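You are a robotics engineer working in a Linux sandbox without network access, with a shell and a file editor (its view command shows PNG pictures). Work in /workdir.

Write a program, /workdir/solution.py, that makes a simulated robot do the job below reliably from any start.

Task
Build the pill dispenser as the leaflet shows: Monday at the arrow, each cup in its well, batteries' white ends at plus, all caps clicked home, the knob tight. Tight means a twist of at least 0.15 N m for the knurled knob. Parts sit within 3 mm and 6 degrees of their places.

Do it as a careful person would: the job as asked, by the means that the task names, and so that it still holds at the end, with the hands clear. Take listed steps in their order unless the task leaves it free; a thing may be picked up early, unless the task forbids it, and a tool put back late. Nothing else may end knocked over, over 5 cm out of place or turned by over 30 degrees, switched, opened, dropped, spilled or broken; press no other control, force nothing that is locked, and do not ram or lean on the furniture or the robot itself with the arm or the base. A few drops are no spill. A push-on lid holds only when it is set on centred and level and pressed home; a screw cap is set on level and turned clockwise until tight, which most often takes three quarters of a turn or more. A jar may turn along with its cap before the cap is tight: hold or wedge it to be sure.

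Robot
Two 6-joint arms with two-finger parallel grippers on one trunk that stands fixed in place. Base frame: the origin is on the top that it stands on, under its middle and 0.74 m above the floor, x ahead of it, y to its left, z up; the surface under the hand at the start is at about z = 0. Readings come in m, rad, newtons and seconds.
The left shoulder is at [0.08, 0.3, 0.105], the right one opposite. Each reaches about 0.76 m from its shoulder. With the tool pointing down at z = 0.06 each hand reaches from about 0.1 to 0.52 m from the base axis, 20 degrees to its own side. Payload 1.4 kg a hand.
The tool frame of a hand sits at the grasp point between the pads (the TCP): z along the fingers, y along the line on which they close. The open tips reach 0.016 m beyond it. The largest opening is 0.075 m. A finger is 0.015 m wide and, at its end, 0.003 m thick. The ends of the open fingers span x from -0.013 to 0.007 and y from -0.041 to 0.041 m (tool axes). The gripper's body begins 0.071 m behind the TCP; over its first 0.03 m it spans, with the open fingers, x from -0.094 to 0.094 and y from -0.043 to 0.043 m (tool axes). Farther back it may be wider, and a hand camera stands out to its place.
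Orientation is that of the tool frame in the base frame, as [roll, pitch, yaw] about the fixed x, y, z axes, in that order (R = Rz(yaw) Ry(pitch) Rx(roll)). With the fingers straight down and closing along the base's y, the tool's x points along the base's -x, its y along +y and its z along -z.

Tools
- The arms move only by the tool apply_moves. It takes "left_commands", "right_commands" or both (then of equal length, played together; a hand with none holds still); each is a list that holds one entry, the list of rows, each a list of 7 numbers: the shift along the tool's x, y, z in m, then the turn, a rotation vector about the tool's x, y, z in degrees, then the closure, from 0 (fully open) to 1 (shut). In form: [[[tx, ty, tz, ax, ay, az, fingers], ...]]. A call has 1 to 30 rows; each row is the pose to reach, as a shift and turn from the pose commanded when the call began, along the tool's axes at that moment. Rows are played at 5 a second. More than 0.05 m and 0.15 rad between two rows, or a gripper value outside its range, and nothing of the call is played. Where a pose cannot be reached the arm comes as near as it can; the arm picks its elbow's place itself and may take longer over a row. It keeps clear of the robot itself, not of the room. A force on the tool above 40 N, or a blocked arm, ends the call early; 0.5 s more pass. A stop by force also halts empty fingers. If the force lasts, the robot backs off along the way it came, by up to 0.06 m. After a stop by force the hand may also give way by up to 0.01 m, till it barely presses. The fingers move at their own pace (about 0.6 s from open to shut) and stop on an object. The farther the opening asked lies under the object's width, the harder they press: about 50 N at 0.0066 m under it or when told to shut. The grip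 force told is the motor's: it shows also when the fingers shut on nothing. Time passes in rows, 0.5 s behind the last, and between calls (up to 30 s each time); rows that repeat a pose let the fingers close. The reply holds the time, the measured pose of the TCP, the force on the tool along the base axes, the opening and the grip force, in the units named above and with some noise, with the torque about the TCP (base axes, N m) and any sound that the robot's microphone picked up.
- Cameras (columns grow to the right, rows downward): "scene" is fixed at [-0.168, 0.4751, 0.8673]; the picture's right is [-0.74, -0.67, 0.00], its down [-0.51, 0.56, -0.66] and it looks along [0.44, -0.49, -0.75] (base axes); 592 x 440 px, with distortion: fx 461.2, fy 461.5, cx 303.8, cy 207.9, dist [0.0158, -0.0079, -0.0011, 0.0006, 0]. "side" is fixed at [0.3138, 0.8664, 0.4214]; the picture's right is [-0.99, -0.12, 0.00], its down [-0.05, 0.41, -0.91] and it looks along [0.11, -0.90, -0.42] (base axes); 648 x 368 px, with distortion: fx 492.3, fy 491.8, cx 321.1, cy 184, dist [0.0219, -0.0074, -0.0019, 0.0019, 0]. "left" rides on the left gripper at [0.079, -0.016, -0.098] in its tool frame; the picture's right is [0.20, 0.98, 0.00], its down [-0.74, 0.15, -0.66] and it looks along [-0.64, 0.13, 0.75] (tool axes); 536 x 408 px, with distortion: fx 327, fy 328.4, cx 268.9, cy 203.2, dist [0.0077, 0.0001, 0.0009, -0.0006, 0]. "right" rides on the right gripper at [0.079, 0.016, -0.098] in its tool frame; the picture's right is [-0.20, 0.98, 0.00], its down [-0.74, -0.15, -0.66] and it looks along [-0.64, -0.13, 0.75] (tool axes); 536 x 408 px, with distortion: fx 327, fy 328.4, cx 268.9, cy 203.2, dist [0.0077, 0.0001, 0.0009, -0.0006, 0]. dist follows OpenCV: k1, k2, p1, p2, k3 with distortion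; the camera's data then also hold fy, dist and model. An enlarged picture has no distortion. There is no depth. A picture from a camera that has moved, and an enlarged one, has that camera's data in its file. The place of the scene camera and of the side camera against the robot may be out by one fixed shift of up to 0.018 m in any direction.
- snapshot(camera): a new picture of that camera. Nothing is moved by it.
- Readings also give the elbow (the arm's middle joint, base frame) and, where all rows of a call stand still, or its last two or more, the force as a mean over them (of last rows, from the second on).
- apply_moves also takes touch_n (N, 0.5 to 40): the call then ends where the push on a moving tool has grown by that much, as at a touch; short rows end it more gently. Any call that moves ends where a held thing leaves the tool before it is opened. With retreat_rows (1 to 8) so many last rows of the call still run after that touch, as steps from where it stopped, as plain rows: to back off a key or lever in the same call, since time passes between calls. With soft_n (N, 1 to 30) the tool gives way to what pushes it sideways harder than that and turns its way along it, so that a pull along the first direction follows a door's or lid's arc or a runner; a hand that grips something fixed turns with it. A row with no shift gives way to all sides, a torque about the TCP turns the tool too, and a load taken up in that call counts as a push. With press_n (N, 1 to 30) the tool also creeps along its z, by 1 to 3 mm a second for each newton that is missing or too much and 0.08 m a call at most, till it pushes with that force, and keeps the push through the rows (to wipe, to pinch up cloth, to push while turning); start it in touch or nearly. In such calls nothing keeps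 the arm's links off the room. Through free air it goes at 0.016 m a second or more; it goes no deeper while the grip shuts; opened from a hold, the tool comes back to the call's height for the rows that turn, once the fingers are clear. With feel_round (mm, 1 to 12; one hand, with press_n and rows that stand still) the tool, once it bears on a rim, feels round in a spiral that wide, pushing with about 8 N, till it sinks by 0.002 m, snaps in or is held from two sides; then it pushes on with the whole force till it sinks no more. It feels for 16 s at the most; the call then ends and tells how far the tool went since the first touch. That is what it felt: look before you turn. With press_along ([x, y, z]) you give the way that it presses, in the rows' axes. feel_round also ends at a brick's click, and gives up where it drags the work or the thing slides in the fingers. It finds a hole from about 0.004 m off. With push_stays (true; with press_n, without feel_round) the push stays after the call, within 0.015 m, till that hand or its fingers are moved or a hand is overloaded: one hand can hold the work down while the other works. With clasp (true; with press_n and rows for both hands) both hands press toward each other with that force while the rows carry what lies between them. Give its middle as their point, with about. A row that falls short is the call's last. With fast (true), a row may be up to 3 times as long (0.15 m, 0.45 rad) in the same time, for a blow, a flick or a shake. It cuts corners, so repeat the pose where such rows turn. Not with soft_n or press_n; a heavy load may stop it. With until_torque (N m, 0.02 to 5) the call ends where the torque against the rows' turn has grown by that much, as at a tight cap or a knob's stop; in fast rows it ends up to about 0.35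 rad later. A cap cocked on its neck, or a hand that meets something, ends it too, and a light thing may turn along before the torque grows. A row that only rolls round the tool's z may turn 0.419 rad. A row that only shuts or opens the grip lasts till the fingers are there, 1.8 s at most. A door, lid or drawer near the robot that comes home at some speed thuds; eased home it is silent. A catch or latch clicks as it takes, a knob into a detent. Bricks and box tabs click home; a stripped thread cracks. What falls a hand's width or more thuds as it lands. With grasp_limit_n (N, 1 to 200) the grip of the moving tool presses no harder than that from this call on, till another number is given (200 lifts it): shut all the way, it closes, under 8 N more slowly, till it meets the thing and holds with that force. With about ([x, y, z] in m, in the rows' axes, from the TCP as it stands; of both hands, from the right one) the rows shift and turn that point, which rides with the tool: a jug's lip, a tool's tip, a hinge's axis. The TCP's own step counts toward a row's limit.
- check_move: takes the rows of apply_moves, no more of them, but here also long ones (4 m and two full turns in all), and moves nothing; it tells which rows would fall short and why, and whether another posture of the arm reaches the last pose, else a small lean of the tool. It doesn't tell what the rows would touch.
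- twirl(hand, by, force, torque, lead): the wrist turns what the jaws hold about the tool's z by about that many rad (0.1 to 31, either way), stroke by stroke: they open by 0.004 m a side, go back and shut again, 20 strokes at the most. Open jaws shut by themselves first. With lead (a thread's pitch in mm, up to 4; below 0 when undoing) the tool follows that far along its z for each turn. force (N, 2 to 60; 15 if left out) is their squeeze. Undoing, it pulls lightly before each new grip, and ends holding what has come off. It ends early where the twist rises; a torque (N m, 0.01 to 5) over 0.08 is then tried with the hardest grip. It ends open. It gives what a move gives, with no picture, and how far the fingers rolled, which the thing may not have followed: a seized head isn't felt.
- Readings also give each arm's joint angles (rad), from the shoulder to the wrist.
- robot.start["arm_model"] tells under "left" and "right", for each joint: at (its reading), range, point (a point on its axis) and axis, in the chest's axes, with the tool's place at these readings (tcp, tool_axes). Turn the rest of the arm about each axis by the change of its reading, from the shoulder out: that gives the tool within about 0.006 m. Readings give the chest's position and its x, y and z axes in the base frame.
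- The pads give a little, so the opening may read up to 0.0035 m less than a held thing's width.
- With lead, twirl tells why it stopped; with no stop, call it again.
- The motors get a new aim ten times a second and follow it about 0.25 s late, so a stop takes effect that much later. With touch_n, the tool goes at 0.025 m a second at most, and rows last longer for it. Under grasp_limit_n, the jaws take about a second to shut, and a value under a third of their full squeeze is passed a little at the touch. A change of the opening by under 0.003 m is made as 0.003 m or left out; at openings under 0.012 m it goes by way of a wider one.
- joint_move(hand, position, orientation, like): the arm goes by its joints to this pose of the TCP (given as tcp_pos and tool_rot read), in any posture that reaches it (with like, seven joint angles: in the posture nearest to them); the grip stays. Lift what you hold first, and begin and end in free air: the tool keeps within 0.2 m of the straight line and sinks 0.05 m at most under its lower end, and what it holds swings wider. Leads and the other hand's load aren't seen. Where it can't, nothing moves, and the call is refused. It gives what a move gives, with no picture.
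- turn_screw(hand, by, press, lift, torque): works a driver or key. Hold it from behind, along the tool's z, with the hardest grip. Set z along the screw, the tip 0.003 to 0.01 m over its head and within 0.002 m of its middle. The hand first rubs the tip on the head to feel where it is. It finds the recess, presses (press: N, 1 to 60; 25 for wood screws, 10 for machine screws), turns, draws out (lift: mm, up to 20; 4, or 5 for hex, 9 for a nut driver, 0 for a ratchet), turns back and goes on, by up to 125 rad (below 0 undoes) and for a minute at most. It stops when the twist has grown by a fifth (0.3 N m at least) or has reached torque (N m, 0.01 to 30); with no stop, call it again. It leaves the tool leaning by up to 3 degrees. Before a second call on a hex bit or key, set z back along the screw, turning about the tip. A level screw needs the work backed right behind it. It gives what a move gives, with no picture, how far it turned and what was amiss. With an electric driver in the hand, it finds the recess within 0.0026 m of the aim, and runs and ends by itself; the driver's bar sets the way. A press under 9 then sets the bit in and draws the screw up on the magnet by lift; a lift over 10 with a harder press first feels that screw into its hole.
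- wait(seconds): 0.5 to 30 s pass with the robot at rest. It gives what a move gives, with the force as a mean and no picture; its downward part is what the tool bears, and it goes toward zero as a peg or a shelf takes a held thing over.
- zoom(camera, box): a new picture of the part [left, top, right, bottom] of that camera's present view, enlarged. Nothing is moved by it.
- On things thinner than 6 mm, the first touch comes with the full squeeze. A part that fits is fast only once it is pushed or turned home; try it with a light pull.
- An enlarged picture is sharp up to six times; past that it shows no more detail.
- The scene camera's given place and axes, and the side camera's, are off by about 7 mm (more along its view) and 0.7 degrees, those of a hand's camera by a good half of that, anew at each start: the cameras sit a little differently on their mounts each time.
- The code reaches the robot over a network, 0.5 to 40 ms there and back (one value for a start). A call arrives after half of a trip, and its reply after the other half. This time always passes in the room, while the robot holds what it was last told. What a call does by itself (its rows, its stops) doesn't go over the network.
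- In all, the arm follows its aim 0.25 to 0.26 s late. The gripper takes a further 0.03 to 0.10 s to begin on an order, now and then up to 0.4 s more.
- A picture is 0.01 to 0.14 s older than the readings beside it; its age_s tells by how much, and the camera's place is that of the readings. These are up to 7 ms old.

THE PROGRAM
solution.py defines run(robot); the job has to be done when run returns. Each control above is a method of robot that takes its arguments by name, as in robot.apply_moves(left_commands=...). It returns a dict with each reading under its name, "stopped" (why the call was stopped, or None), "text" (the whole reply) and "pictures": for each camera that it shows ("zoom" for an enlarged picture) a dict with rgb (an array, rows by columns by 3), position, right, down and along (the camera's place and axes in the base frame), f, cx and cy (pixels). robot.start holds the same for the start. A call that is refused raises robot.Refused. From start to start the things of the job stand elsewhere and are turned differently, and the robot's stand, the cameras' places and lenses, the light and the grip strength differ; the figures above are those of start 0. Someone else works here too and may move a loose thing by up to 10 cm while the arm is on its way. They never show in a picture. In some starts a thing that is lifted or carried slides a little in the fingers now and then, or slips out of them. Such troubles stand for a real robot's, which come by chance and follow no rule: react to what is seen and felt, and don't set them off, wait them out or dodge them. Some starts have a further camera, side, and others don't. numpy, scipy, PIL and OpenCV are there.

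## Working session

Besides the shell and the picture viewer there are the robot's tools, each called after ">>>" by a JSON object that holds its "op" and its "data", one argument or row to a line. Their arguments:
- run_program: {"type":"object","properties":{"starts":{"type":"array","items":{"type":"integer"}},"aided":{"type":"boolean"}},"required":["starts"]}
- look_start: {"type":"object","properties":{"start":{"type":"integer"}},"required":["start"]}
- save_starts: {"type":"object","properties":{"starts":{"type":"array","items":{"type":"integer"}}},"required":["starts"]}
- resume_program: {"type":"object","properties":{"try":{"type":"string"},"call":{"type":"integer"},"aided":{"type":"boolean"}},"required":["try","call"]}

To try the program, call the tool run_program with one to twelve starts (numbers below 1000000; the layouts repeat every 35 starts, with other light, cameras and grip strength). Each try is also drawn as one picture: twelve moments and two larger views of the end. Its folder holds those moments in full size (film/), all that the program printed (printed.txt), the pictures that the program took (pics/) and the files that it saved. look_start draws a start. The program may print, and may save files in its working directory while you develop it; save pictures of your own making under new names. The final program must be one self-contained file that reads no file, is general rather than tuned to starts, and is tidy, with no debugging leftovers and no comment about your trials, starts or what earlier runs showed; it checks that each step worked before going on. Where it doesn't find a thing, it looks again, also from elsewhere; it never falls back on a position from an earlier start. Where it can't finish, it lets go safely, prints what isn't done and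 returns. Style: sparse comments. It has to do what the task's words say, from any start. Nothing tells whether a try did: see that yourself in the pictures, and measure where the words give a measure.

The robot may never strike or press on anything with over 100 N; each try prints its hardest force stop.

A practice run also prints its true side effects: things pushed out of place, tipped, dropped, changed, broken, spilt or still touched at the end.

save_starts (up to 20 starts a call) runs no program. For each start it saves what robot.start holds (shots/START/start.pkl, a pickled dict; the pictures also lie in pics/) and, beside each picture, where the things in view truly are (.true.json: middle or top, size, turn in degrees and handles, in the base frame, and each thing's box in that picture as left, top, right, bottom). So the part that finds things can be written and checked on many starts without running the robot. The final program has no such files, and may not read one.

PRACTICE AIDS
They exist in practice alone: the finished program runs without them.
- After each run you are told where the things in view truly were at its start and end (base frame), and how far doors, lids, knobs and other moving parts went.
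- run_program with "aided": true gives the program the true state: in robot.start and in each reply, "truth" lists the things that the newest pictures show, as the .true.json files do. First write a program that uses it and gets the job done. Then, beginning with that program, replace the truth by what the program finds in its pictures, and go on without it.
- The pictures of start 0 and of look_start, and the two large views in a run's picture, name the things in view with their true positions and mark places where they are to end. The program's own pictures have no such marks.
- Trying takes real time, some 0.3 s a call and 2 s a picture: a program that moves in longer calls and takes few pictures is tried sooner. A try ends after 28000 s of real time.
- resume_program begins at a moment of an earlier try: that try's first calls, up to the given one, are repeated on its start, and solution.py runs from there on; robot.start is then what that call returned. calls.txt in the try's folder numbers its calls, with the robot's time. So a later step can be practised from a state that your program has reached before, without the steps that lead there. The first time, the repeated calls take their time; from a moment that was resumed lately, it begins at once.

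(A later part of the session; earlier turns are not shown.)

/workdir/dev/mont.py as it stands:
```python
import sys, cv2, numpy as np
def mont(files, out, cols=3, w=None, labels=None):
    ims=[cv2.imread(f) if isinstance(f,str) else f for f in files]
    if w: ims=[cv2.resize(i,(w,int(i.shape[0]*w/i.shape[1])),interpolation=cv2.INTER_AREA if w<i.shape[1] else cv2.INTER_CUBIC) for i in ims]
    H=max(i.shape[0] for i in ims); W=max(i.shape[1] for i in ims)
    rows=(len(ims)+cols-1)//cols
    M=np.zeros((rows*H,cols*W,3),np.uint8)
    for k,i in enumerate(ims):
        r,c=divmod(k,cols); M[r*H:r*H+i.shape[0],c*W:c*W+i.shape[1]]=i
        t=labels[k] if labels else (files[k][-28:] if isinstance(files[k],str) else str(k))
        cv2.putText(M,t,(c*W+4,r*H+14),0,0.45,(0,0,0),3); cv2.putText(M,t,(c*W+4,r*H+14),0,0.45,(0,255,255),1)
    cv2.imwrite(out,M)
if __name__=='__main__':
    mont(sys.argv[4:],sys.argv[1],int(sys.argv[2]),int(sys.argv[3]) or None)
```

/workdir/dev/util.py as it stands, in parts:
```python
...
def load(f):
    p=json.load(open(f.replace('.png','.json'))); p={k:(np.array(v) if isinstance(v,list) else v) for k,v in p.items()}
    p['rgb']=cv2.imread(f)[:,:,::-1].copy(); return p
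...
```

>>> {"op": "run_program", "data": {
  "starts": [24,2,5,12],
  "aided": true
}}

```text
start 24: the program ran to its end; ended at 126 s after 195 calls; force stops 0; side effects: none; picture: runs/006_start24/film.png
truly, at the start (base frame, m): dispenser base middle [0.36, -0.18, 0.05], turned -90.0 degrees; monday dose cup middle [0.278, -0.426, 0.016], turned 95.0 degrees; tuesday dose cup middle [0.143, -0.417, 0.016], turned -151.0 degrees; wednesday dose cup middle [0.341, -0.437, 0.016], turned 107.0 degrees; thursday dose cup middle [0.334, -0.367, 0.016], turned -72.0 degrees; friday dose cup middle [0.243, -0.37, 0.016], turned -1.0 degrees; saturday dose cup middle [0.332, -0.525, 0.016], turned -103.0 degrees; sunday dose cup middle [0.387, -0.314, 0.016], turned 7.0 degrees; cup wheel middle [0.415, 0.045, 0.015], turned -50.0 degrees; dispenser cover middle [0.503, -0.544, 0.029], turned -12.0 degrees; cover washer middle [0.456, -0.347, 0.013], turned -62.0 degrees; dispenser battery middle [0.236, 0.09, 0.007], turned -86.0 degrees; dispenser battery middle [0.087, 0.054, 0.007], turned -41.0 degrees; battery hatch middle [0.088, -0.158, 0.011], turned -19.0 degrees; alarm lens middle [0.162, -0.009, 0.012], turned 93.0 degrees; window lid middle [0.273, 0.289, 0.012], turned 116.0 degrees
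truly, at the end (base frame, m): dispenser base middle [0.36, -0.18, 0.05], turned -90.0 degrees; monday dose cup middle [0.278, -0.426, 0.016], turned 95.0 degrees; tuesday dose cup middle [0.143, -0.417, 0.016], turned -151.0 degrees; wednesday dose cup middle [0.341, -0.437, 0.016], turned 107.0 degrees; thursday dose cup middle [0.334, -0.367, 0.016], turned -72.0 degrees; friday dose cup middle [0.243, -0.37, 0.016], turned -1.0 degrees; saturday dose cup middle [0.332, -0.525, 0.016], turned -103.0 degrees; sunday dose cup middle [0.387, -0.314, 0.016], turned 7.0 degrees; cup wheel middle [0.415, 0.045, 0.015], turned -50.0 degrees; dispenser cover middle [0.503, -0.544, 0.029], turned -12.0 degrees; cover washer middle [0.456, -0.347, 0.013], turned -62.0 degrees; dispenser battery middle [0.236, 0.09, 0.007], turned -86.0 degrees; dispenser battery middle [0.087, 0.054, 0.007], turned -41.0 degrees; battery hatch middle [0.088, -0.158, 0.011], turned -19.0 degrees; alarm lens middle [0.162, -0.009, 0.012], turned 93.0 degrees; window lid middle [0.273, 0.289, 0.012], turned 116.0 degrees
real 184.86200523376465

start 2: the program ran to its end; ended at 114 s after 191 calls; force stops 0; side effects: none; picture: runs/006_start2/film.png
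truly, at the start (base frame, m): dispenser base middle [0.362, 0.113, 0.05], turned -90.0 degrees; monday dose cup middle [0.362, -0.109, 0.016], turned -101.0 degrees; tuesday dose cup middle [0.191, -0.054, 0.016], turned -100.0 degrees; wednesday dose cup middle [0.232, -0.192, 0.016], turned 167.0 degrees; thursday dose cup middle [0.298, -0.089, 0.016], turned -97.0 degrees; friday dose cup middle [0.296, -0.179, 0.016], turned -127.0 degrees; saturday dose cup middle [0.24, -0.292, 0.016], turned -161.0 degrees; sunday dose cup middle [0.273, -0.015, 0.016], turned 24.0 degrees; cup wheel middle [0.405, 0.365, 0.015], turned -43.0 degrees; dispenser cover middle [0.512, -0.248, 0.029], turned 15.0 degrees; cover washer middle [0.426, -0.051, 0.013], turned -79.0 degrees; dispenser battery middle [0.125, 0.053, 0.007], turned -27.0 degrees; dispenser battery middle [0.132, -0.075, 0.007], turned 43.0 degrees; battery hatch middle [0.157, 0.159, 0.011], turned -123.0 degrees; alarm lens middle [0.09, 0.452, 0.012], turned -77.0 degrees; window lid middle [0.238, 0.314, 0.012], turned 14.0 degrees
truly, at the end (base frame, m): dispenser base middle [0.362, 0.113, 0.05], turned -90.0 degrees; monday dose cup middle [0.362, -0.109, 0.016], turned -101.0 degrees; tuesday dose cup middle [0.191, -0.054, 0.016], turned -100.0 degrees; wednesday dose cup middle [0.232, -0.192, 0.016], turned 167.0 degrees; thursday dose cup middle [0.298, -0.089, 0.016], turned -97.0 degrees; friday dose cup middle [0.296, -0.179, 0.016], turned -127.0 degrees; saturday dose cup middle [0.24, -0.292, 0.016], turned -161.0 degrees; sunday dose cup middle [0.273, -0.015, 0.016], turned 24.0 degrees; cup wheel middle [0.405, 0.365, 0.015], turned -43.0 degrees; dispenser cover middle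 [0.512, -0.248, 0.029], turned 15.0 degrees; cover washer middle [0.426, -0.051, 0.013], turned -79.0 degrees; dispenser battery middle [0.125, 0.053, 0.007], turned -27.0 degrees; dispenser battery middle [0.132, -0.075, 0.007], turned 43.0 degrees; battery hatch middle [0.157, 0.159, 0.011], turned -123.0 degrees; alarm lens middle [0.09, 0.452, 0.012], turned -77.0 degrees; window lid middle [0.238, 0.314, 0.012], turned 14.0 degrees
real 179.19051337242126

start 5: the program ran to its end; ended at 125 s after 197 calls; force stops 0; side effects: none; picture: runs/006_start5/film.png
truly, at the start (base frame, m): dispenser base middle [0.339, -0.184, 0.05], turned -84.0 degrees; monday dose cup middle [0.236, -0.411, 0.016], turned -46.0 degrees; tuesday dose cup middle [0.146, -0.277, 0.016], turned -104.0 degrees; wednesday dose cup middle [0.128, -0.441, 0.016], turned -58.0 degrees; thursday dose cup middle [0.367, -0.369, 0.016], turned -87.0 degrees; friday dose cup middle [0.202, -0.355, 0.016], turned -11.0 degrees; saturday dose cup middle [0.287, -0.538, 0.016], turned -129.0 degrees; sunday dose cup middle [0.302, -0.353, 0.016], turned -91.0 degrees; cup wheel middle [0.398, 0.043, 0.015], turned 179.0 degrees; dispenser cover middle [0.466, -0.544, 0.029], turned 90.0 degrees; cover washer middle [0.434, -0.372, 0.013], turned -70.0 degrees; dispenser battery middle [0.255, 0.034, 0.007], turned 179.0 degrees; dispenser battery middle [0.089, 0.118, 0.007], turned -154.0 degrees; battery hatch middle [0.118, -0.071, 0.011], turned 162.0 degrees; alarm lens middle [0.321, 0.179, 0.012], turned -36.0 degrees; window lid middle [0.312, 0.283, 0.012], turned -122.0 degrees
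truly, at the end (base frame, m): dispenser base middle [0.339, -0.184, 0.05], turned -84.0 degrees; monday dose cup middle [0.236, -0.411, 0.016], turned -46.0 degrees; tuesday dose cup middle [0.146, -0.277, 0.016], turned -104.0 degrees; wednesday dose cup middle [0.128, -0.441, 0.016], turned -58.0 degrees; thursday dose cup middle [0.367, -0.369, 0.016], turned -87.0 degrees; friday dose cup middle [0.202, -0.355, 0.016], turned -11.0 degrees; saturday dose cup middle [0.287, -0.538, 0.016], turned -129.0 degrees; sunday dose cup middle [0.302, -0.353, 0.016], turned -91.0 degrees; cup wheel middle [0.398, 0.043, 0.015], turned 179.0 degrees; dispenser cover middle [0.466, -0.544, 0.029], turned 90.0 degrees; cover washer middle [0.434, -0.372, 0.013], turned -70.0 degrees; dispenser battery middle [0.255, 0.034, 0.007], turned 179.0 degrees; dispenser battery middle [0.089, 0.118, 0.007], turned -154.0 degrees; battery hatch middle [0.118, -0.071, 0.011], turned 162.0 degrees; alarm lens middle [0.321, 0.179, 0.012], turned -36.0 degrees; window lid middle [0.312, 0.283, 0.012], turned -122.0 degrees
real 189.2252960205078

start 12: the program ran to its end; ended at 115 s after 193 calls; force stops 0; side effects: none; picture: runs/006_start12/film.png
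truly, at the start (base frame, m): dispenser base middle [0.36, 0.12, 0.05], turned -90.0 degrees; monday dose cup middle [0.257, -0.16, 0.016], turned 179.0 degrees; tuesday dose cup middle [0.189, -0.035, 0.016], turned 132.0 degrees; wednesday dose cup middle [0.095, -0.056, 0.016], turned 127.0 degrees; thursday dose cup middle [0.356, -0.078, 0.016], turned -105.0 degrees; friday dose cup middle [0.302, -0.1, 0.016], turned -92.0 degrees; saturday dose cup middle [0.313, -0.162, 0.016], turned -101.0 degrees; sunday dose cup middle [0.319, -0.011, 0.016], turned -120.0 degrees; cup wheel middle [0.393, 0.354, 0.015], turned -173.0 degrees; dispenser cover middle [0.467, -0.248, 0.029], turned -21.0 degrees; cover washer middle [0.444, -0.064, 0.013], turned -88.0 degrees; dispenser battery middle [0.253, -0.04, 0.007], turned 56.0 degrees; dispenser battery middle [0.298, 0.535, 0.007], turned 42.0 degrees; battery hatch middle [0.125, 0.503, 0.011], turned 22.0 degrees; alarm lens middle [0.156, 0.392, 0.012], turned 89.0 degrees; window lid middle [0.134, 0.184, 0.012], turned 52.0 degrees
truly, at the end (base frame, m): dispenser base middle [0.36, 0.12, 0.05], turned -90.0 degrees; monday dose cup middle [0.257, -0.16, 0.016], turned 179.0 degrees; tuesday dose cup middle [0.189, -0.035, 0.016], turned 132.0 degrees; wednesday dose cup middle [0.095, -0.056, 0.016], turned 127.0 degrees; thursday dose cup middle [0.356, -0.078, 0.016], turned -105.0 degrees; friday dose cup middle [0.302, -0.1, 0.016], turned -92.0 degrees; saturday dose cup middle [0.313, -0.162, 0.016], turned -101.0 degrees; sunday dose cup middle [0.319, -0.011, 0.016], turned -120.0 degrees; cup wheel middle [0.393, 0.354, 0.015], turned -173.0 degrees; dispenser cover middle [0.467, -0.248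, 0.029], turned -21.0 degrees; cover washer middle [0.444, -0.064, 0.013], turned -88.0 degrees; dispenser battery middle [0.253, -0.04, 0.007], turned 56.0 degrees; dispenser battery middle [0.298, 0.535, 0.007], turned 42.0 degrees; battery hatch middle [0.125, 0.503, 0.011], turned 22.0 degrees; alarm lens middle [0.156, 0.392, 0.012], turned 89.0 degrees; window lid middle [0.134, 0.184, 0.012], turned 52.0 degrees
real 185.51268601417542
```

```bash
cd /workdir; ls runs; tail -n 3 runs/00[6-9]*/printed.txt | cut -c1-200; du -sh runs; df -h /workdir | tail -1
```

```text
003_start24
004_start24
005_start24
006_start12
006_start2
006_start24
006_start5
==> runs/006_start12/printed.txt <==
real 185.51268601417542

==> runs/006_start2/printed.txt <==
real 179.19051337242126

==> runs/006_start24/printed.txt <==
real 184.86200523376465

==> runs/006_start5/printed.txt <==
real 189.2252960205078
379M	runs
/dev/vda        252G  1.9G   80G   3% /
```

```bash
cd /workdir; cat > dev/t.py <<'E'
import sys; sys.path.insert(0,'dev')
from util import *
from mont import mont
D=pickle.load(open('runs/006_start24/log.pkl','rb'))
E=pickle.load(open('runs/006_start2/log.pkl','rb'))
ims=[l['pics'][0]['rgb'][:,:,::-1] for l in D['log'][:3]+E['log'][:3]]+[D['fing'][k][2]['rgb'][:,:,::-1] for k in (0,2,4)]
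mont(ims,'v/m1.png',3)
print({k:v for k,v in D['log'][0]['pics'][0].items() if k!='rgb'},{k:v for k,v in D['log'][0]['pics'][1].items() if k!='rgb'},[f[0] for f in D['fing']])
s=pickle.load(open('shots/24/start.pkl','rb'));print({k:v for k,v in s['pictures']['right'].items() if k!='rgb'})
E
python3 dev/t.py
```

```text
{'position': array([ 0.2357, -0.3699,  0.2263]), 'right': array([-0.8631,  0.4901, -0.1221]), 'down': array([0.2122, 0.5712, 0.7929]), 'along': array([ 0.4584,  0.6584, -0.5969]), 'f': 328.7, 'cx': 268.4, 'cy': 203.6, 'age_s': 0.024} {'position': array([ 0.2357, -0.3699,  0.2263]), 'right': array([-0.8631,  0.4901, -0.1221]), 'down': array([0.2122, 0.5712, 0.7929]), 'along': array([ 0.4584,  0.6584, -0.5969]), 'f': 654.7, 'cx': 269.5, 'cy': 326.0, 'age_s': 0.041} [0.0749, 0.053, 0.0299, 0.0151, 0.0]
{'position': array([ 0.1106, -0.6108,  0.2175]), 'right': array([ 0.2063,  0.9784, -0.0083]), 'down': array([ 0.7362, -0.1496,  0.66  ]), 'along': array([ 0.6445, -0.1423, -0.7512]), 'f': 327.0, 'cx': 268.9, 'cy': 203.2, 'fy': 328.4, 'dist': array([ 0.0077,  0.0001,  0.0009, -0.0006,  0.    ]), 'model': 'radial', 'age_s': 0.024}
```

View /workdir/v/m1.png

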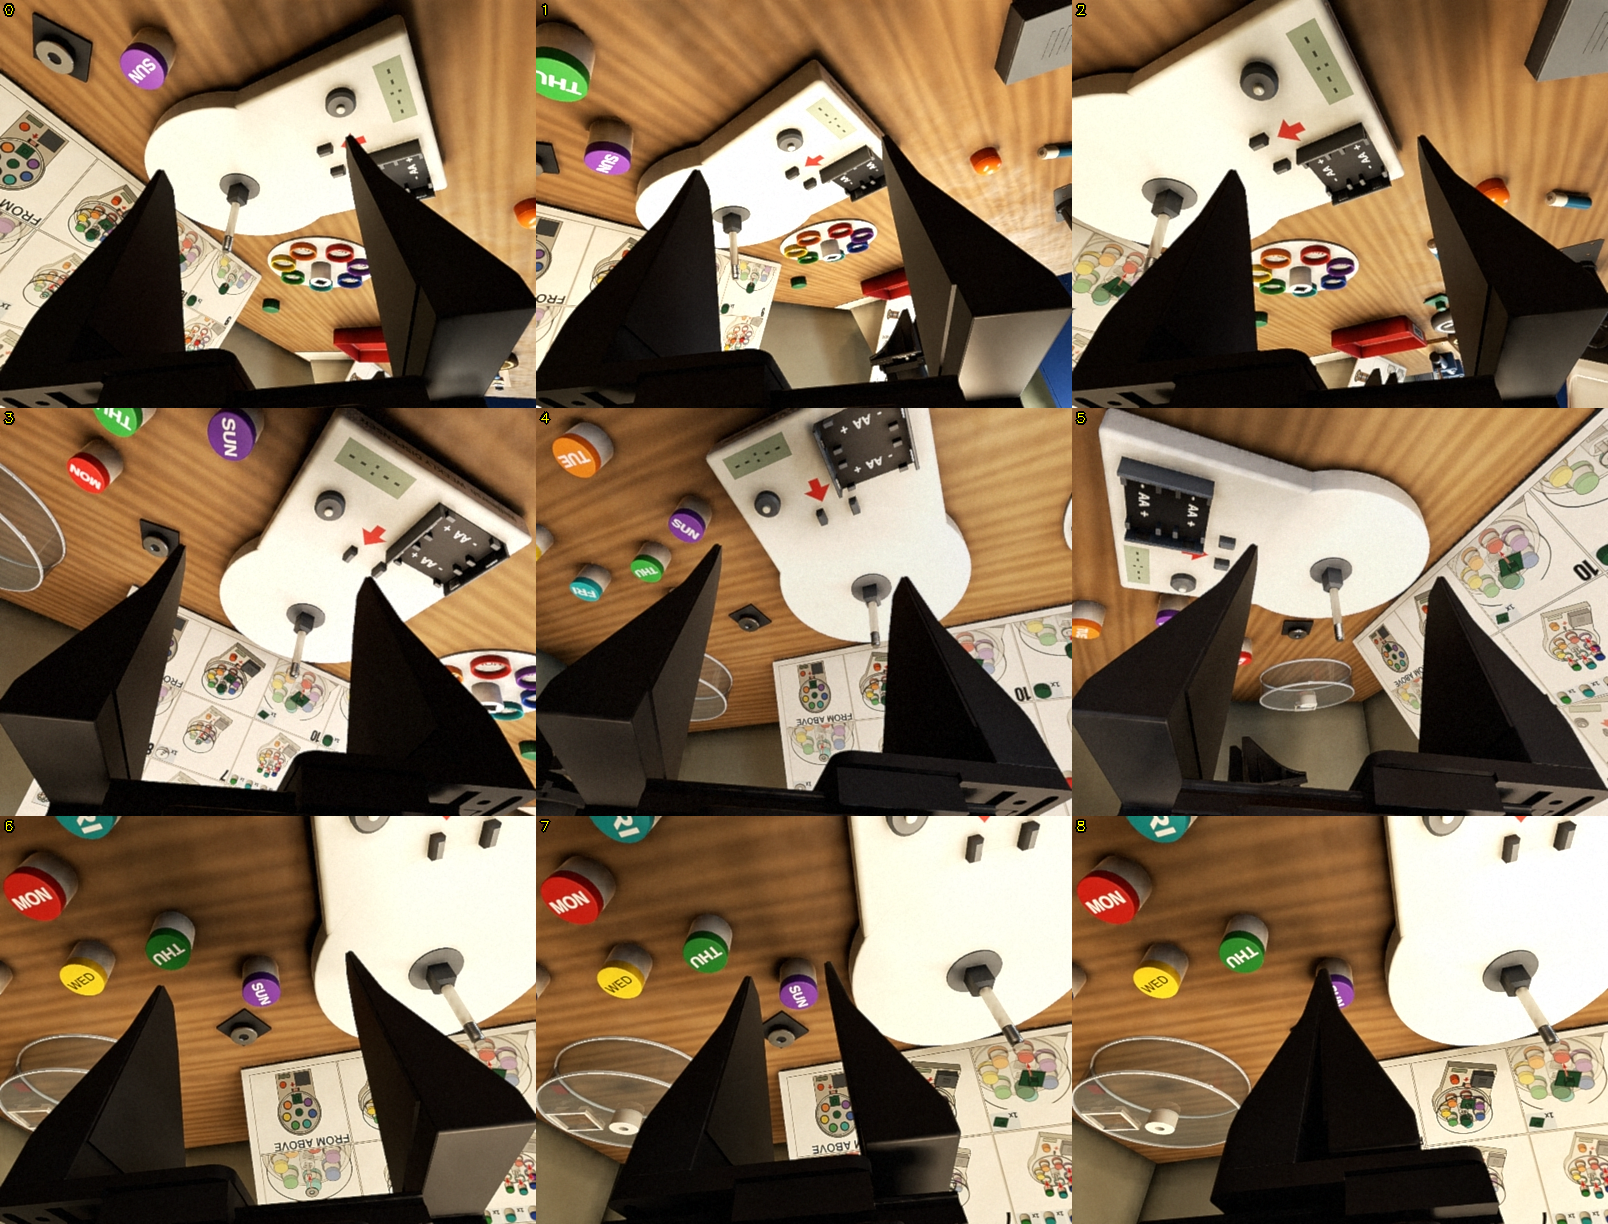

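```bash
cd /workdir; mkdir -p src; cat > src/10_geom.py <<'E'
"""Builds the weekly pill dispenser in the order of its leaflet.

Every part has a small solid model. The hand cameras fit these models to the edges in their pictures, so that a held
part is steered against its seat as one camera sees both, whatever the error of the arm's own readings.
"""
import itertools

import cv2
import numpy as np
from scipy.spatial.transform import Rotation

MM, DEG = 0.001, np.pi / 180
EYE = np.eye(3)
UP = np.array([0.0, 0.0, 1.0])


# ---------------------------------------------------------------- geometry

def rx(a):
    c, s = np.cos(a), np.sin(a)
    return np.array([[1, 0, 0], [0, c, -s], [0, s, c]])


def ry(a):
    c, s = np.cos(a), np.sin(a)
    return np.array([[c, 0, s], [0, 1, 0], [-s, 0, c]])


def rz(a):
    c, s = np.cos(a), np.sin(a)
    return np.array([[c, -s, 0], [s, c, 0], [0, 0, 1]])


def turn(vector):
    return cv2.Rodrigues(np.asarray(vector, float))[0]


def rotvec(T):
    return Rotation.from_matrix(T[:3, :3]).as_rotvec()


def frame(R=EYE, p=(0, 0, 0)):
    T = np.eye(4)
    T[:3, :3], T[:3, 3] = R, p
    return T


def shift(x=0.0, y=0.0, z=0.0):
    return frame(EYE, (x, y, z))


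def flat(x, y, yaw=0.0, z=0.0):
    return frame(rz(yaw), (x, y, z))


def inv(T):
    return frame(T[:3, :3].T, -T[:3, :3].T @ T[:3, 3])


def apply(T, points):
    return np.asarray(points, float) @ T[:3, :3].T + T[:3, 3]


def norm(v):
    return np.linalg.norm(v, axis=-1)


def unit(v):
    return v / np.maximum(norm(v), 1e-12)[..., None]


def wrap(angle, period=2 * np.pi):
    return (angle + period / 2) % period - period / 2


def yaw_of(T):
    return np.arctan2(T[1, 0] - T[0, 1], T[0, 0] + T[1, 1])


def lean_of(T):
    return np.arccos(np.clip(T[2, 2], -1, 1))


def levelled(T, z=None):
    return flat(T[0, 3], T[1, 3], yaw_of(T), T[2, 3] if z is None else z)


def nudged(T, step, about=None):
    """T after a shift step[:3] and a turn step[3:] about a point, both in the outer axes."""
    about = T[:3, 3] if about is None else about
    R = turn(step[3:])
    return frame(R @ T[:3, :3], about + R @ (T[:3, 3] - about) + step[:3])


def between(A, B):
    """The step that nudges A onto B."""
    return np.r_[B[:3, 3] - A[:3, 3], rotvec(B[:3, :3] @ A[:3, :3].T)]


E
cat > src/20_solids.py <<'E'
# ---------------------------------------------------------------- solids

class Solid:
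    """A convex prism, a cylinder or a tube along the z of its own frame. Sizes are given in mm."""

    def __init__(self, z, colour, outline=None, radius=0.0, bore=0.0, at=(0, 0), R=EYE, fillet=0.0, edges='sc'):
        self.z = np.array(z, float) * MM
        self.colour = np.array(colour, float)
        self.radius, self.bore, self.fillet = radius * MM, bore * MM, fillet * MM
        self.T = frame(R, np.r_[at, 0][:3] * MM)
        self.edges = edges  # s: silhouettes, c: creases
        self.outline = None if outline is None else np.array(outline, float) * MM
        if outline is not None:
            self.sides = np.roll(self.outline, -1, 0) - self.outline
            self.normals = np.c_[unit(self.sides)[:, ::-1] * [1, -1], np.zeros(len(outline))]
            self.offsets = (self.normals[:, :2] * self.outline).sum(1)
        self.reach = self.radius if outline is None else norm(self.outline).max()

    def hit(self, eye, rays):
        """Where rays enter the solid (inf if never), and whether they enter by an end face."""
        with np.errstate(divide='ignore', invalid='ignore'):
            a, b = (self.z[:, None] - eye[2]) / rays[:, 2]
            face, leave = np.minimum(a, b), np.maximum(a, b)
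            if self.outline is None:
                near, far = self.crossing(eye, rays, self.radius)
            else:
                slope = rays @ self.normals.T
                t = (self.offsets - self.normals @ eye) / slope
                near, far = np.where(slope < 0, t, -np.inf).max(1), np.where(slope >= 0, t, np.inf).min(1)
            enter = np.maximum(face, near)
            if self.bore:
                near, exit_ = self.crossing(eye, rays, self.bore)
                enter = np.where((near < enter) & (enter < exit_), exit_, enter)
            return np.where((enter < np.minimum(leave, far)) & (enter > 0), enter, np.inf), enter == face

    @staticmethod
    def crossing(eye, rays, radius):
        a, b = (rays[:, :2] ** 2).sum(1), rays[:, :2] @ eye[:2]
        root = np.sqrt(b * b - a * (eye[:2] @ eye[:2] - radius ** 2))
        return (-b - root) / a, (-b + root) / a

    def rims(self, eye, spacing):
        """Points on the edges that face the eye: as if sharp, as rounded, and their directions."""
        pieces = []

        def add(points, along, one, other):
            pieces.append(np.stack(np.broadcast_arrays(points, along, one, other)))

        def line(a, b, one, other):
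            n = int(norm(b - a) / spacing + 0.6)
            add(a + (np.arange(n)[:, None] + 0.5) / max(n, 1) * (b - a), unit(b - a), one, other)

        if self.outline is None:
            for radius, sign in ((self.radius, 1), (self.bore, -1)):
                n = max(int(2 * np.pi * radius / spacing), 8) if radius else 0
                a = (np.arange(n) + 0.3) * 2 * np.pi / max(n, 1)
                out = np.c_[np.cos(a), np.sin(a), 0 * a]
                for z, end in zip(self.z, (-UP, UP)):
                    add(out * radius + UP * z, np.cross(UP, out), end, out * sign)
        else:
            for k, (corner, side) in enumerate(zip(self.outline, self.sides)):
                for z, end in zip(self.z, (-UP, UP)):
                    line(np.r_[corner, z], np.r_[corner + side, z], end, self.normals[k])
                line(np.r_[corner, self.z[0]], np.r_[corner, self.z[1]], self.normals[k - 1], self.normals[k])
        sharp, along, one, other = np.concatenate(pieces, 1)
        facing = ((eye - sharp) * one).sum(1) > 0, ((eye - sharp) * other).sum(1) > 0
        crease = facing[0] & facing[1]
        keep = (facing[0] != facing[1]) & ('s' in self.edges) | crease & ('c' in self.edges) & (along[:, 2] == 0)
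        outward = unit(np.cross(along, eye - sharp))
        outward *= np.sign((outward * (one + other)).sum(1))[:, None]
        outward[crease] = unit(one + other)[crease]
        found = [np.stack([sharp, sharp + self.fillet * (outward - one - other), along])[:, keep]]
        if self.outline is None and 's' in self.edges and norm(eye[:2]) > self.radius:
            pieces.clear()
            for sign in (-1, 1):
                a = np.arctan2(eye[1], eye[0]) + sign * np.arccos(self.radius / norm(eye[:2]))
                foot = self.radius * np.array([np.cos(a), np.sin(a), 0])
                line(foot + UP * (self.z[0] + self.fillet), foot + UP * (self.z[1] - self.fillet), UP, UP)
            found.append(np.concatenate(pieces, 1)[[0, 0, 1]])
        return np.concatenate(found, 1)


def box(x, y, z, colour, **more):
    a, b = (x[1] - x[0]) / 2, (y[1] - y[0]) / 2
    return Solid(z, colour, [(-a, -b), (a, -b), (a, b), (-a, b)], at=(np.mean(x), np.mean(y)), **more)


def block(at, size, z, colour, **more):
    return box(at[0] + np.array([-0.5, 0.5]) * size[0], at[1] + np.array([-0.5, 0.5]) * size[1], z, colour, **more)


def disc(radius, z, colour, **more):
    return Solid(z, colour, radius=radius, **more)


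def placed(solids, T):
    return [(solid, T @ solid.T) for solid in solids]


E
cat > src/40_vision.py <<'E'
# ---------------------------------------------------------------- fitting models to pictures

TONES = np.array([[0.2, 0.2, 0.2], [0.71, -0.71, 0.0], [0.41, 0.41, -0.82]])


def tones(rgb):
    """Log colour, with brightness played down so that shadows matter little."""
    return (np.log(np.asarray(rgb, np.float32) + 22) @ TONES.T).astype(np.float32)


class View:
    """An undistorted picture with its camera's pose; `hidden` marks what the fingers cover."""

    def __init__(self, picture, T=None):
        self.rgb = picture['rgb']
        self.f, self.centre = picture['f'], np.array([picture['cx'], picture['cy']])
        self.T = frame(np.c_[picture['right'], picture['down'], picture['along']], picture['position']) if T is None else T
        self.size = np.array(self.rgb.shape[1::-1])
        self.tones = cv2.GaussianBlur(tones(self.rgb), (0, 0), 0.7)
        self.hidden = np.zeros(self.rgb.shape[:2], np.uint8)

    @property
    def eye(self):
        return self.T[:3, 3]

    def depth(self, points):
        return (points - self.eye) @ self.T[:3, 2]

    def pixel(self, points):
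        c = (points - self.eye) @ self.T[:3, :3]
        return self.f * c[..., :2] / np.maximum(c[..., 2:], 1e-3) + self.centre

    def rays(self, pixels):
        xy = (pixels - self.centre) / self.f
        return np.concatenate([xy, np.ones_like(xy[..., :1])], -1) @ self.T[:3, :3].T

    def ground(self, pixels, z=0.0):
        rays = self.rays(pixels)
        return self.eye + rays * ((z - self.eye[2]) / np.minimum(rays[..., 2], -1e-3))[..., None]

    def shows(self, pixels, border=3):
        inside = ((pixels >= border) & (pixels <= self.size - 1 - border)).all(-1)
        at = np.clip(pixels, 0, self.size - 1).astype(int)
        return inside & (self.hidden[at[..., 1], at[..., 0]] == 0)

    def sample(self, image, pixels):
        pixels = np.asarray(pixels, np.float32)
        return cv2.remap(image, pixels[..., 0], pixels[..., 1], cv2.INTER_LINEAR, borderMode=cv2.BORDER_REPLICATE)


def cast(scene, eye, rays):
    """Depth, number of the solid and shaded colour that each ray meets first."""
    depth, which = np.full(len(rays), np.inf), np.full(len(rays), -1)
    colour = np.tile(np.array(WOOD, float), (len(rays), 1))
    heading = unit(rays)
    for k, (solid, T) in enumerate(scene):
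        middle = T[:3, 3] + T[:3, 2] * solid.z.mean() - eye
        bound = solid.reach ** 2 + np.ptp(solid.z) ** 2 / 4
        near = np.flatnonzero(middle @ middle - (heading @ middle) ** 2 < bound)
        if len(near):
            t, end = solid.hit((eye - T[:3, 3]) @ T[:3, :3], rays[near] @ T[:3, :3])
            first = t < depth[near]
            near, upright = near[first], abs(T[2, 2]) > 0.7
            depth[near], which[near] = t[first], k
            colour[near] = solid.colour * np.where(end[first] == upright, 1.0, 0.62)[:, None]
    return depth, which, colour


class Edges:
    """The visible edge points of a model at a pose, each with the colour step expected across it."""

    def __init__(self, view, solids, T, around=(), spacing=6.0, border=3):
        scene = placed(solids, T)
        pieces, owner = [np.zeros((3, 0, 3))], []
        for k, (solid, S) in enumerate(scene):
            distance = view.depth(S[:3, 3] + S[:3, 2] * solid.z.mean())
            if solid.edges and distance > 0.03:
                rims = solid.rims(apply(inv(S), view.eye), spacing * distance / view.f) @ S[:3, :3].T
                rims[:2] += S[:3, 3]
                pieces.append(rims)
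                owner += [k] * rims.shape[1]
        sharp, points, along = np.concatenate(pieces, 1)
        pixels = view.pixel(points)
        index = np.flatnonzero(view.shows(pixels, border) & (view.depth(points) > 0.03))
        sharp, owner, pixels = sharp[index], np.array(owner, int)[index], pixels[index]
        normals = unit(view.pixel(points[index] + along[index] * 1e-4) - pixels)[:, ::-1] * [1, -1]
        distance = view.depth(sharp)
        aside = normals * (0.2 * MM * view.f / distance)[:, None]
        rays = view.rays(np.r_[view.pixel(sharp) + aside, view.pixel(sharp) - aside])
        depth, which, colour = (np.stack(np.split(a, 2)) for a in cast(scene + list(around), view.eye, rays))
        step = tones(colour[0]) - tones(colour[1])
        keep = (which == owner).any(0) & (depth.min(0) > distance - 1.5 * MM) & (norm(step) > 0.12)
        self.index, self.owner, self.pixels, self.normals = index[keep], owner[keep], pixels[keep], normals[keep]
        self.local = apply(inv(T), points[self.index])
        self.contrast, self.tint = norm(step[keep]), unit(step[keep])
        self.view = view

    def __len__(self):
        return len(self.index)

    def measure(self, reach):
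        """Offsets (px) and strengths (0 to 1) of the likeliest edges along each normal."""
        view, steps = self.view, np.arange(-reach - 2, reach + 3)
        line = self.pixels[:, None] + steps[None, :, None] * self.normals[:, None]
        along = self.normals[:, None, ::-1] * [1.5, -1.5]
        profile = sum(view.sample(view.tones, line + k * along) for k in (-1, 0, 1)) / 3
        change = profile[:, 2:] - profile[:, :-2]
        rise = (change * self.tint[:, None]).sum(2)
        agree = np.clip(rise / (norm(change) + 1e-6), 0, 1)[:, 1:-1]
        before, here, after = rise[:, :-2], rise[:, 1:-1], rise[:, 2:]
        peak = (here > before) & (here >= after) & view.shows(line[:, 2:-2], 1)
        strength = np.clip(here / (0.25 * self.contrast[:, None] + 0.02), 0, 1) ** 2 * agree ** 2 * peak
        offset = steps[2:-2] + np.clip(0.5 * (before - after) / np.minimum(before - 2 * here + after, -1e-6), -1, 1)
        best = np.argsort(-strength, 1)[:, :4]
        self.offsets, self.strengths = np.take_along_axis(offset, best, 1), np.take_along_axis(strength, best, 1)

    def misses(self, T, blur):
        """At pose T: how far the picture's edges lie off (px), how much each counts, and the slopes by a step of T."""
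        view, points = self.view, apply(T, self.local)
        moved = ((view.pixel(points) - self.pixels) * self.normals).sum(1)
        off = self.offsets - moved[:, None]
        weight = self.strengths * np.exp(-0.5 * (off / blur) ** 2)
        total = weight.sum(1)
        c = (points - view.eye) @ view.T[:3, :3]
        slope = np.c_[self.normals, -(self.normals * c[:, :2]).sum(1) / c[:, 2]] * view.f / c[:, 2:] @ view.T[:3, :3].T
        return ((weight * off).sum(1) / (total + 1e-9), np.minimum(total, 1),
                np.c_[slope, np.cross(points - T[:3, 3], slope)])


class Fit:
    """A model's pose as fitted to one or more views; `spread` is the prior's (m and rad, in the outer axes)."""

    def __init__(self, views, solids, guess, spread, around=(), reach=8, start=None):
        prior = np.diag(np.asarray(spread, float) ** -2) if np.ndim(spread) == 1 else spread
        T = guess if start is None else start
        self.T, self.score, self.count, self.info, self.edges = T, 0.0, 0, prior, []
        for blurs in ((reach * 0.7, reach * 0.5, reach * 0.35, reach * 0.25), (2.0, 1.6, 1.2, 1.0, 0.9, 0.9)):
            edges = [e for e in (Edges(view, solids, T, around) for view in views) if len(e)]
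            if sum(map(len, edges)) < 6:
                return
            for e in edges:
                e.measure(int(np.ceil(blurs[0] * 1.5)) + 1)
            for blur in blurs:
                for _ in range(2):
                    miss, weight, slope = map(np.concatenate, zip(*(e.misses(T, max(blur, 1.0)) for e in edges)))
                    scaled = slope.T * weight / (4 + blur ** 2)
                    info = scaled @ slope + prior
                    T = nudged(T, np.linalg.solve(info, scaled @ miss + prior @ between(T, guess)))
        self.T, self.info, self.edges = T, info, edges
        self.weight = np.concatenate([e.misses(T, 1.5)[1] for e in edges])
        self.owner = np.concatenate([e.owner for e in edges])
        self.score, self.count = self.weight.mean(), len(self.weight)

    @property
    def spread(self):
        return np.sqrt(np.diag(np.linalg.inv(self.info)))


def slide(view, solids, poses, reach, around=(), keep=1):
    """Slides each pose across the picture by up to `reach` (m); returns the best as (score, pose)."""
    middle = poses[0][:3, 3] + poses[0][:3, 2] * solids[0].z[1]
    scale = view.f / max(view.depth(middle), 0.05)
    shrink = int(np.clip(max(scale * 1.2 * MM, scale * reach / 36), 1, 8) + 0.5)
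    n = int(np.ceil(scale * reach / shrink))
    height, width = view.size[::-1] // shrink
    small = cv2.resize(view.tones[:height * shrink, :width * shrink], (width, height), interpolation=cv2.INTER_AREA)
    small = cv2.GaussianBlur(small, (0, 0), 0.8)
    rise = np.concatenate([cv2.Sobel(small, -1, 1, 0, scale=0.25), cv2.Sobel(small, -1, 0, 1, scale=0.25)], 2)
    rise[view.hidden[:height * shrink:shrink, :width * shrink:shrink] > 0] = 0
    rise = np.pad(rise, ((n + 1, n + 1), (n + 1, n + 1), (0, 0)))
    busy = 1 / (np.sqrt((rise ** 2).sum(2)) + 1e-4)
    far = np.hypot(*np.mgrid[-n:n + 1, -n:n + 1]) / (n + 1)
    results = []
    for T in poses:
        edges = Edges(view, solids, T, around, spacing=max(4.0, 2.5 * shrink))
        if len(edges) < 6:
            continue
        chosen = np.unique(np.linspace(0, len(edges) - 1, 160).astype(int))
        votes = np.zeros((2 * n + 1, 2 * n + 1), np.float32)
        filters = (edges.normals[:, :, None] * edges.tint[:, None]).reshape(-1, 6).astype(np.float32)
        for k in chosen:
            u, v = np.round((edges.pixels[k] + 0.5) / shrink + 0.5).astype(int)
            window = np.s_[v:v + 2 * n + 1, u:u + 2 * n + 1]
            along = np.maximum(rise[window] @ filters[k], 0)
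            votes += np.minimum(along / (0.3 * edges.contrast[k]), 1) * (along * busy[window]) ** 2
        votes *= (1 - 0.15 * far ** 2) / len(chosen)
        v, u = np.unravel_index(votes.argmax(), votes.shape)
        centre = apply(T, edges.local).mean(0)
        target = view.ground(view.pixel(centre) + (np.array([u, v]) - n) * shrink, centre[2])
        results.append((float(votes.max()), shift(*(target - centre)) @ T))
    return sorted(results, key=lambda r: -r[0])[:keep]


E
cat > dev/basemodel.py <<'E'
WOOD=(170,115,62); WHITE=(235,232,222); GREY=(78,78,80); DARK=(50,46,44); RED=(220,45,38); LCD=(180,188,140); STEEL=(150,142,130)
P0=dict(deck=26,R=92,x0=-172,hw=78,fil=2,bx0=-162,bx1=-110,by0=10.5,by1=67.5,wt=2,wh=14,fl=1,
  p0=-160.5,p1=-141.5,p2=-130.5,p3=-111.5,py0=18,py1=59,pw=3,pl=6,ph=8,
  gx=-95,gy=14.3,gl=11,gw=5,gh=7,lx0=-165,lx1=-148,ly0=-62,ly1=-13,qx=-123,qy=-48,qr=11,qh=8,er=3,eh=14,
  ax=-107,ay=-8,ab=-119,aw=10,at=-126.5,atw=3.7,dr=20,dh=2,sq=14,sh=22,sr=4,th=84,top=100)
def base_model(p):
    globals().update({'_'+k:v for k,v in p.items()}); D=_deck
    S=[disc(_R,(0,D),WHITE,fillet=_fil,edges='s'),box((_x0,0),(-_hw,_hw),(0,D),WHITE,fillet=_fil,edges='s'),
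       box((_bx0,_bx1),(_by0+_wt,_by1-_wt),(D,D+_fl),DARK),
       box((_bx0,_bx1),(_by0,_by0+_wt),(D,D+_wh),GREY,edges='s'),box((_bx0,_bx1),(_by1-_wt,_by1),(D,D+_wh),GREY,edges='s')]
    S+=[block((x,y),(_pw,_pl),(D,D+_ph),(110,105,102)) for x in (_p0,_p1,_p2,_p3) for y in (_py0,_py1)]
    S+=[block((_gx,y),(_gl,_gw),(D,D+_gh),GREY,edges='s') for y in (-_gy,_gy)]
    S+=[box((_lx0,_lx1),(_ly0,_ly1),(D,D+0.2),LCD),disc(_qr,(D,D+_qh),GREY,at=(_qx,_qy),edges='s'),disc(_er,(D+_qh,D+_eh),WHITE,at=(_qx,_qy),fillet=2,edges='s'),
        Solid((D,D+0.2),RED,[(_ax,_ay),(_ab,_ay+_aw),(_ab,_ay-_aw)]),box((_at,_ab),(_ay-_atw,_ay+_atw),(D,D+0.2),RED),
        disc(_dr,(D,D+_dh),(120,118,115),edges='s'),block((0,0),(_sq,_sq),(D,D+_sh),GREY,edges='s'),disc(_sr,(D,_th),(205,195,175),edges=''),disc(_sr,(_th,_top),GREY,fillet=1,edges='s')]
    return S
E
cat > dev/lib.py <<'E'
import sys,os; sys.path.insert(0,'/workdir/dev')
import pickle,glob,json,time
for f in sorted(glob.glob('/workdir/src/*.py')): exec(compile(open(f).read(),f,'exec'))
np.set_printoptions(precision=3,suppress=True,linewidth=200)
from mont import mont
from util import load,rect
def draw(view,fits,scale=1):
    im=cv2.resize(view.rgb[:,:,::-1],None,fx=scale,fy=scale,interpolation=cv2.INTER_CUBIC).copy()
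    cs,_=cv2.findContours(cv2.resize(view.hidden,None,fx=scale,fy=scale,interpolation=cv2.INTER_NEAREST),cv2.RETR_LIST,cv2.CHAIN_APPROX_SIMPLE); cv2.drawContours(im,cs,-1,(255,128,0),1)
    for f in fits:
        for e in f.edges:
            if e.view is not view: continue
            w=e.misses(f.T,1.5)[1]
            for p,k in zip(view.pixel(apply(f.T,e.local)),w):
                cv2.circle(im,tuple(np.round(((p+0.5)*scale-0.5)*16).astype(int)),16,(0,255,0) if k>0.4 else (255,0,255),-1,cv2.LINE_AA,4)
    return im
E
cat > dev/t.py <<'E'
exec(open('dev/lib.py').read()); exec(open('dev/basemodel.py').read())
S=base_model(P0); ims=[]
for run in (24,2):
  D=pickle.load(open(f'runs/006_start{run}/log.pkl','rb')); B=D['B']
  for p in [D['fixed'][0],D['fixed'][3]]+[l['pics'][0] for l in D['log'][:4]]:
    v=View(p); t=time.time()
    s,T=slide(v,S,[B],0.04)[0]; t1=time.time()
    f=Fit([v],S,B,[.02]*3+[.06]*3,reach=12,start=T); f=Fit([v],S,B,[.02]*3+[.06]*3,reach=6,start=f.T)
    print('%.2f %.2f %d'%(s,f.score,f.count),between(B,f.T)*np.r_[[1000]*3,[57.3]*3],'%.2f %.2f'%(t1-t,time.time()-t1))
    ims.append(draw(v,[f]))
mont(ims,'v/m1.png',3)
E
python3 dev/t.py
```

```text
0.55 0.60 569 [18.9064 -6.3705 -1.086   1.4986 -0.4273  0.1547] 0.05 0.15
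0.45 0.47 464 [ -1.611  -13.3843   2.003    0.5199  -0.1586  -0.7901] 0.04 0.15
0.39 0.56 379 [ 2.843  -3.6328 -0.7571 -0.0822 -0.5323  1.5736] 0.06 0.14
0.34 0.49 349 [ 3.4027 -1.1392 -1.9002  0.2019 -0.7345  1.1956] 0.06 0.14
0.43 0.57 395 [ 6.3044  1.0054 -2.7732  0.9537 -1.0376  1.149 ] 0.04 0.14
0.41 0.77 299 [ 5.0415 -7.0168 -0.2759 -0.6245 -0.7645  1.5394] 0.06 0.14
0.65 0.57 564 [ 8.9494  4.3232 -2.9616  1.3772 -0.2461 -0.1628] 0.04 0.16
0.36 0.34 587 [19.1028  9.4635 -3.4057  0.4766 -0.2981  1.1857] 0.05 0.16
0.45 0.54 401 [-10.6737  15.5103 -12.6945   1.5254   3.0897   1.118 ] 0.06 0.15
0.38 0.60 382 [-12.8513  14.3416 -10.7008   0.108    3.8109   1.3289] 0.06 0.15
0.36 0.65 378 [-5.8868  0.2518 -4.3739 -0.9548  4.4839  0.3053] 0.06 0.15
0.42 0.67 345 [-10.3254   8.3316  -7.7513  -0.0767   3.6626   1.2487] 0.06 0.15
```

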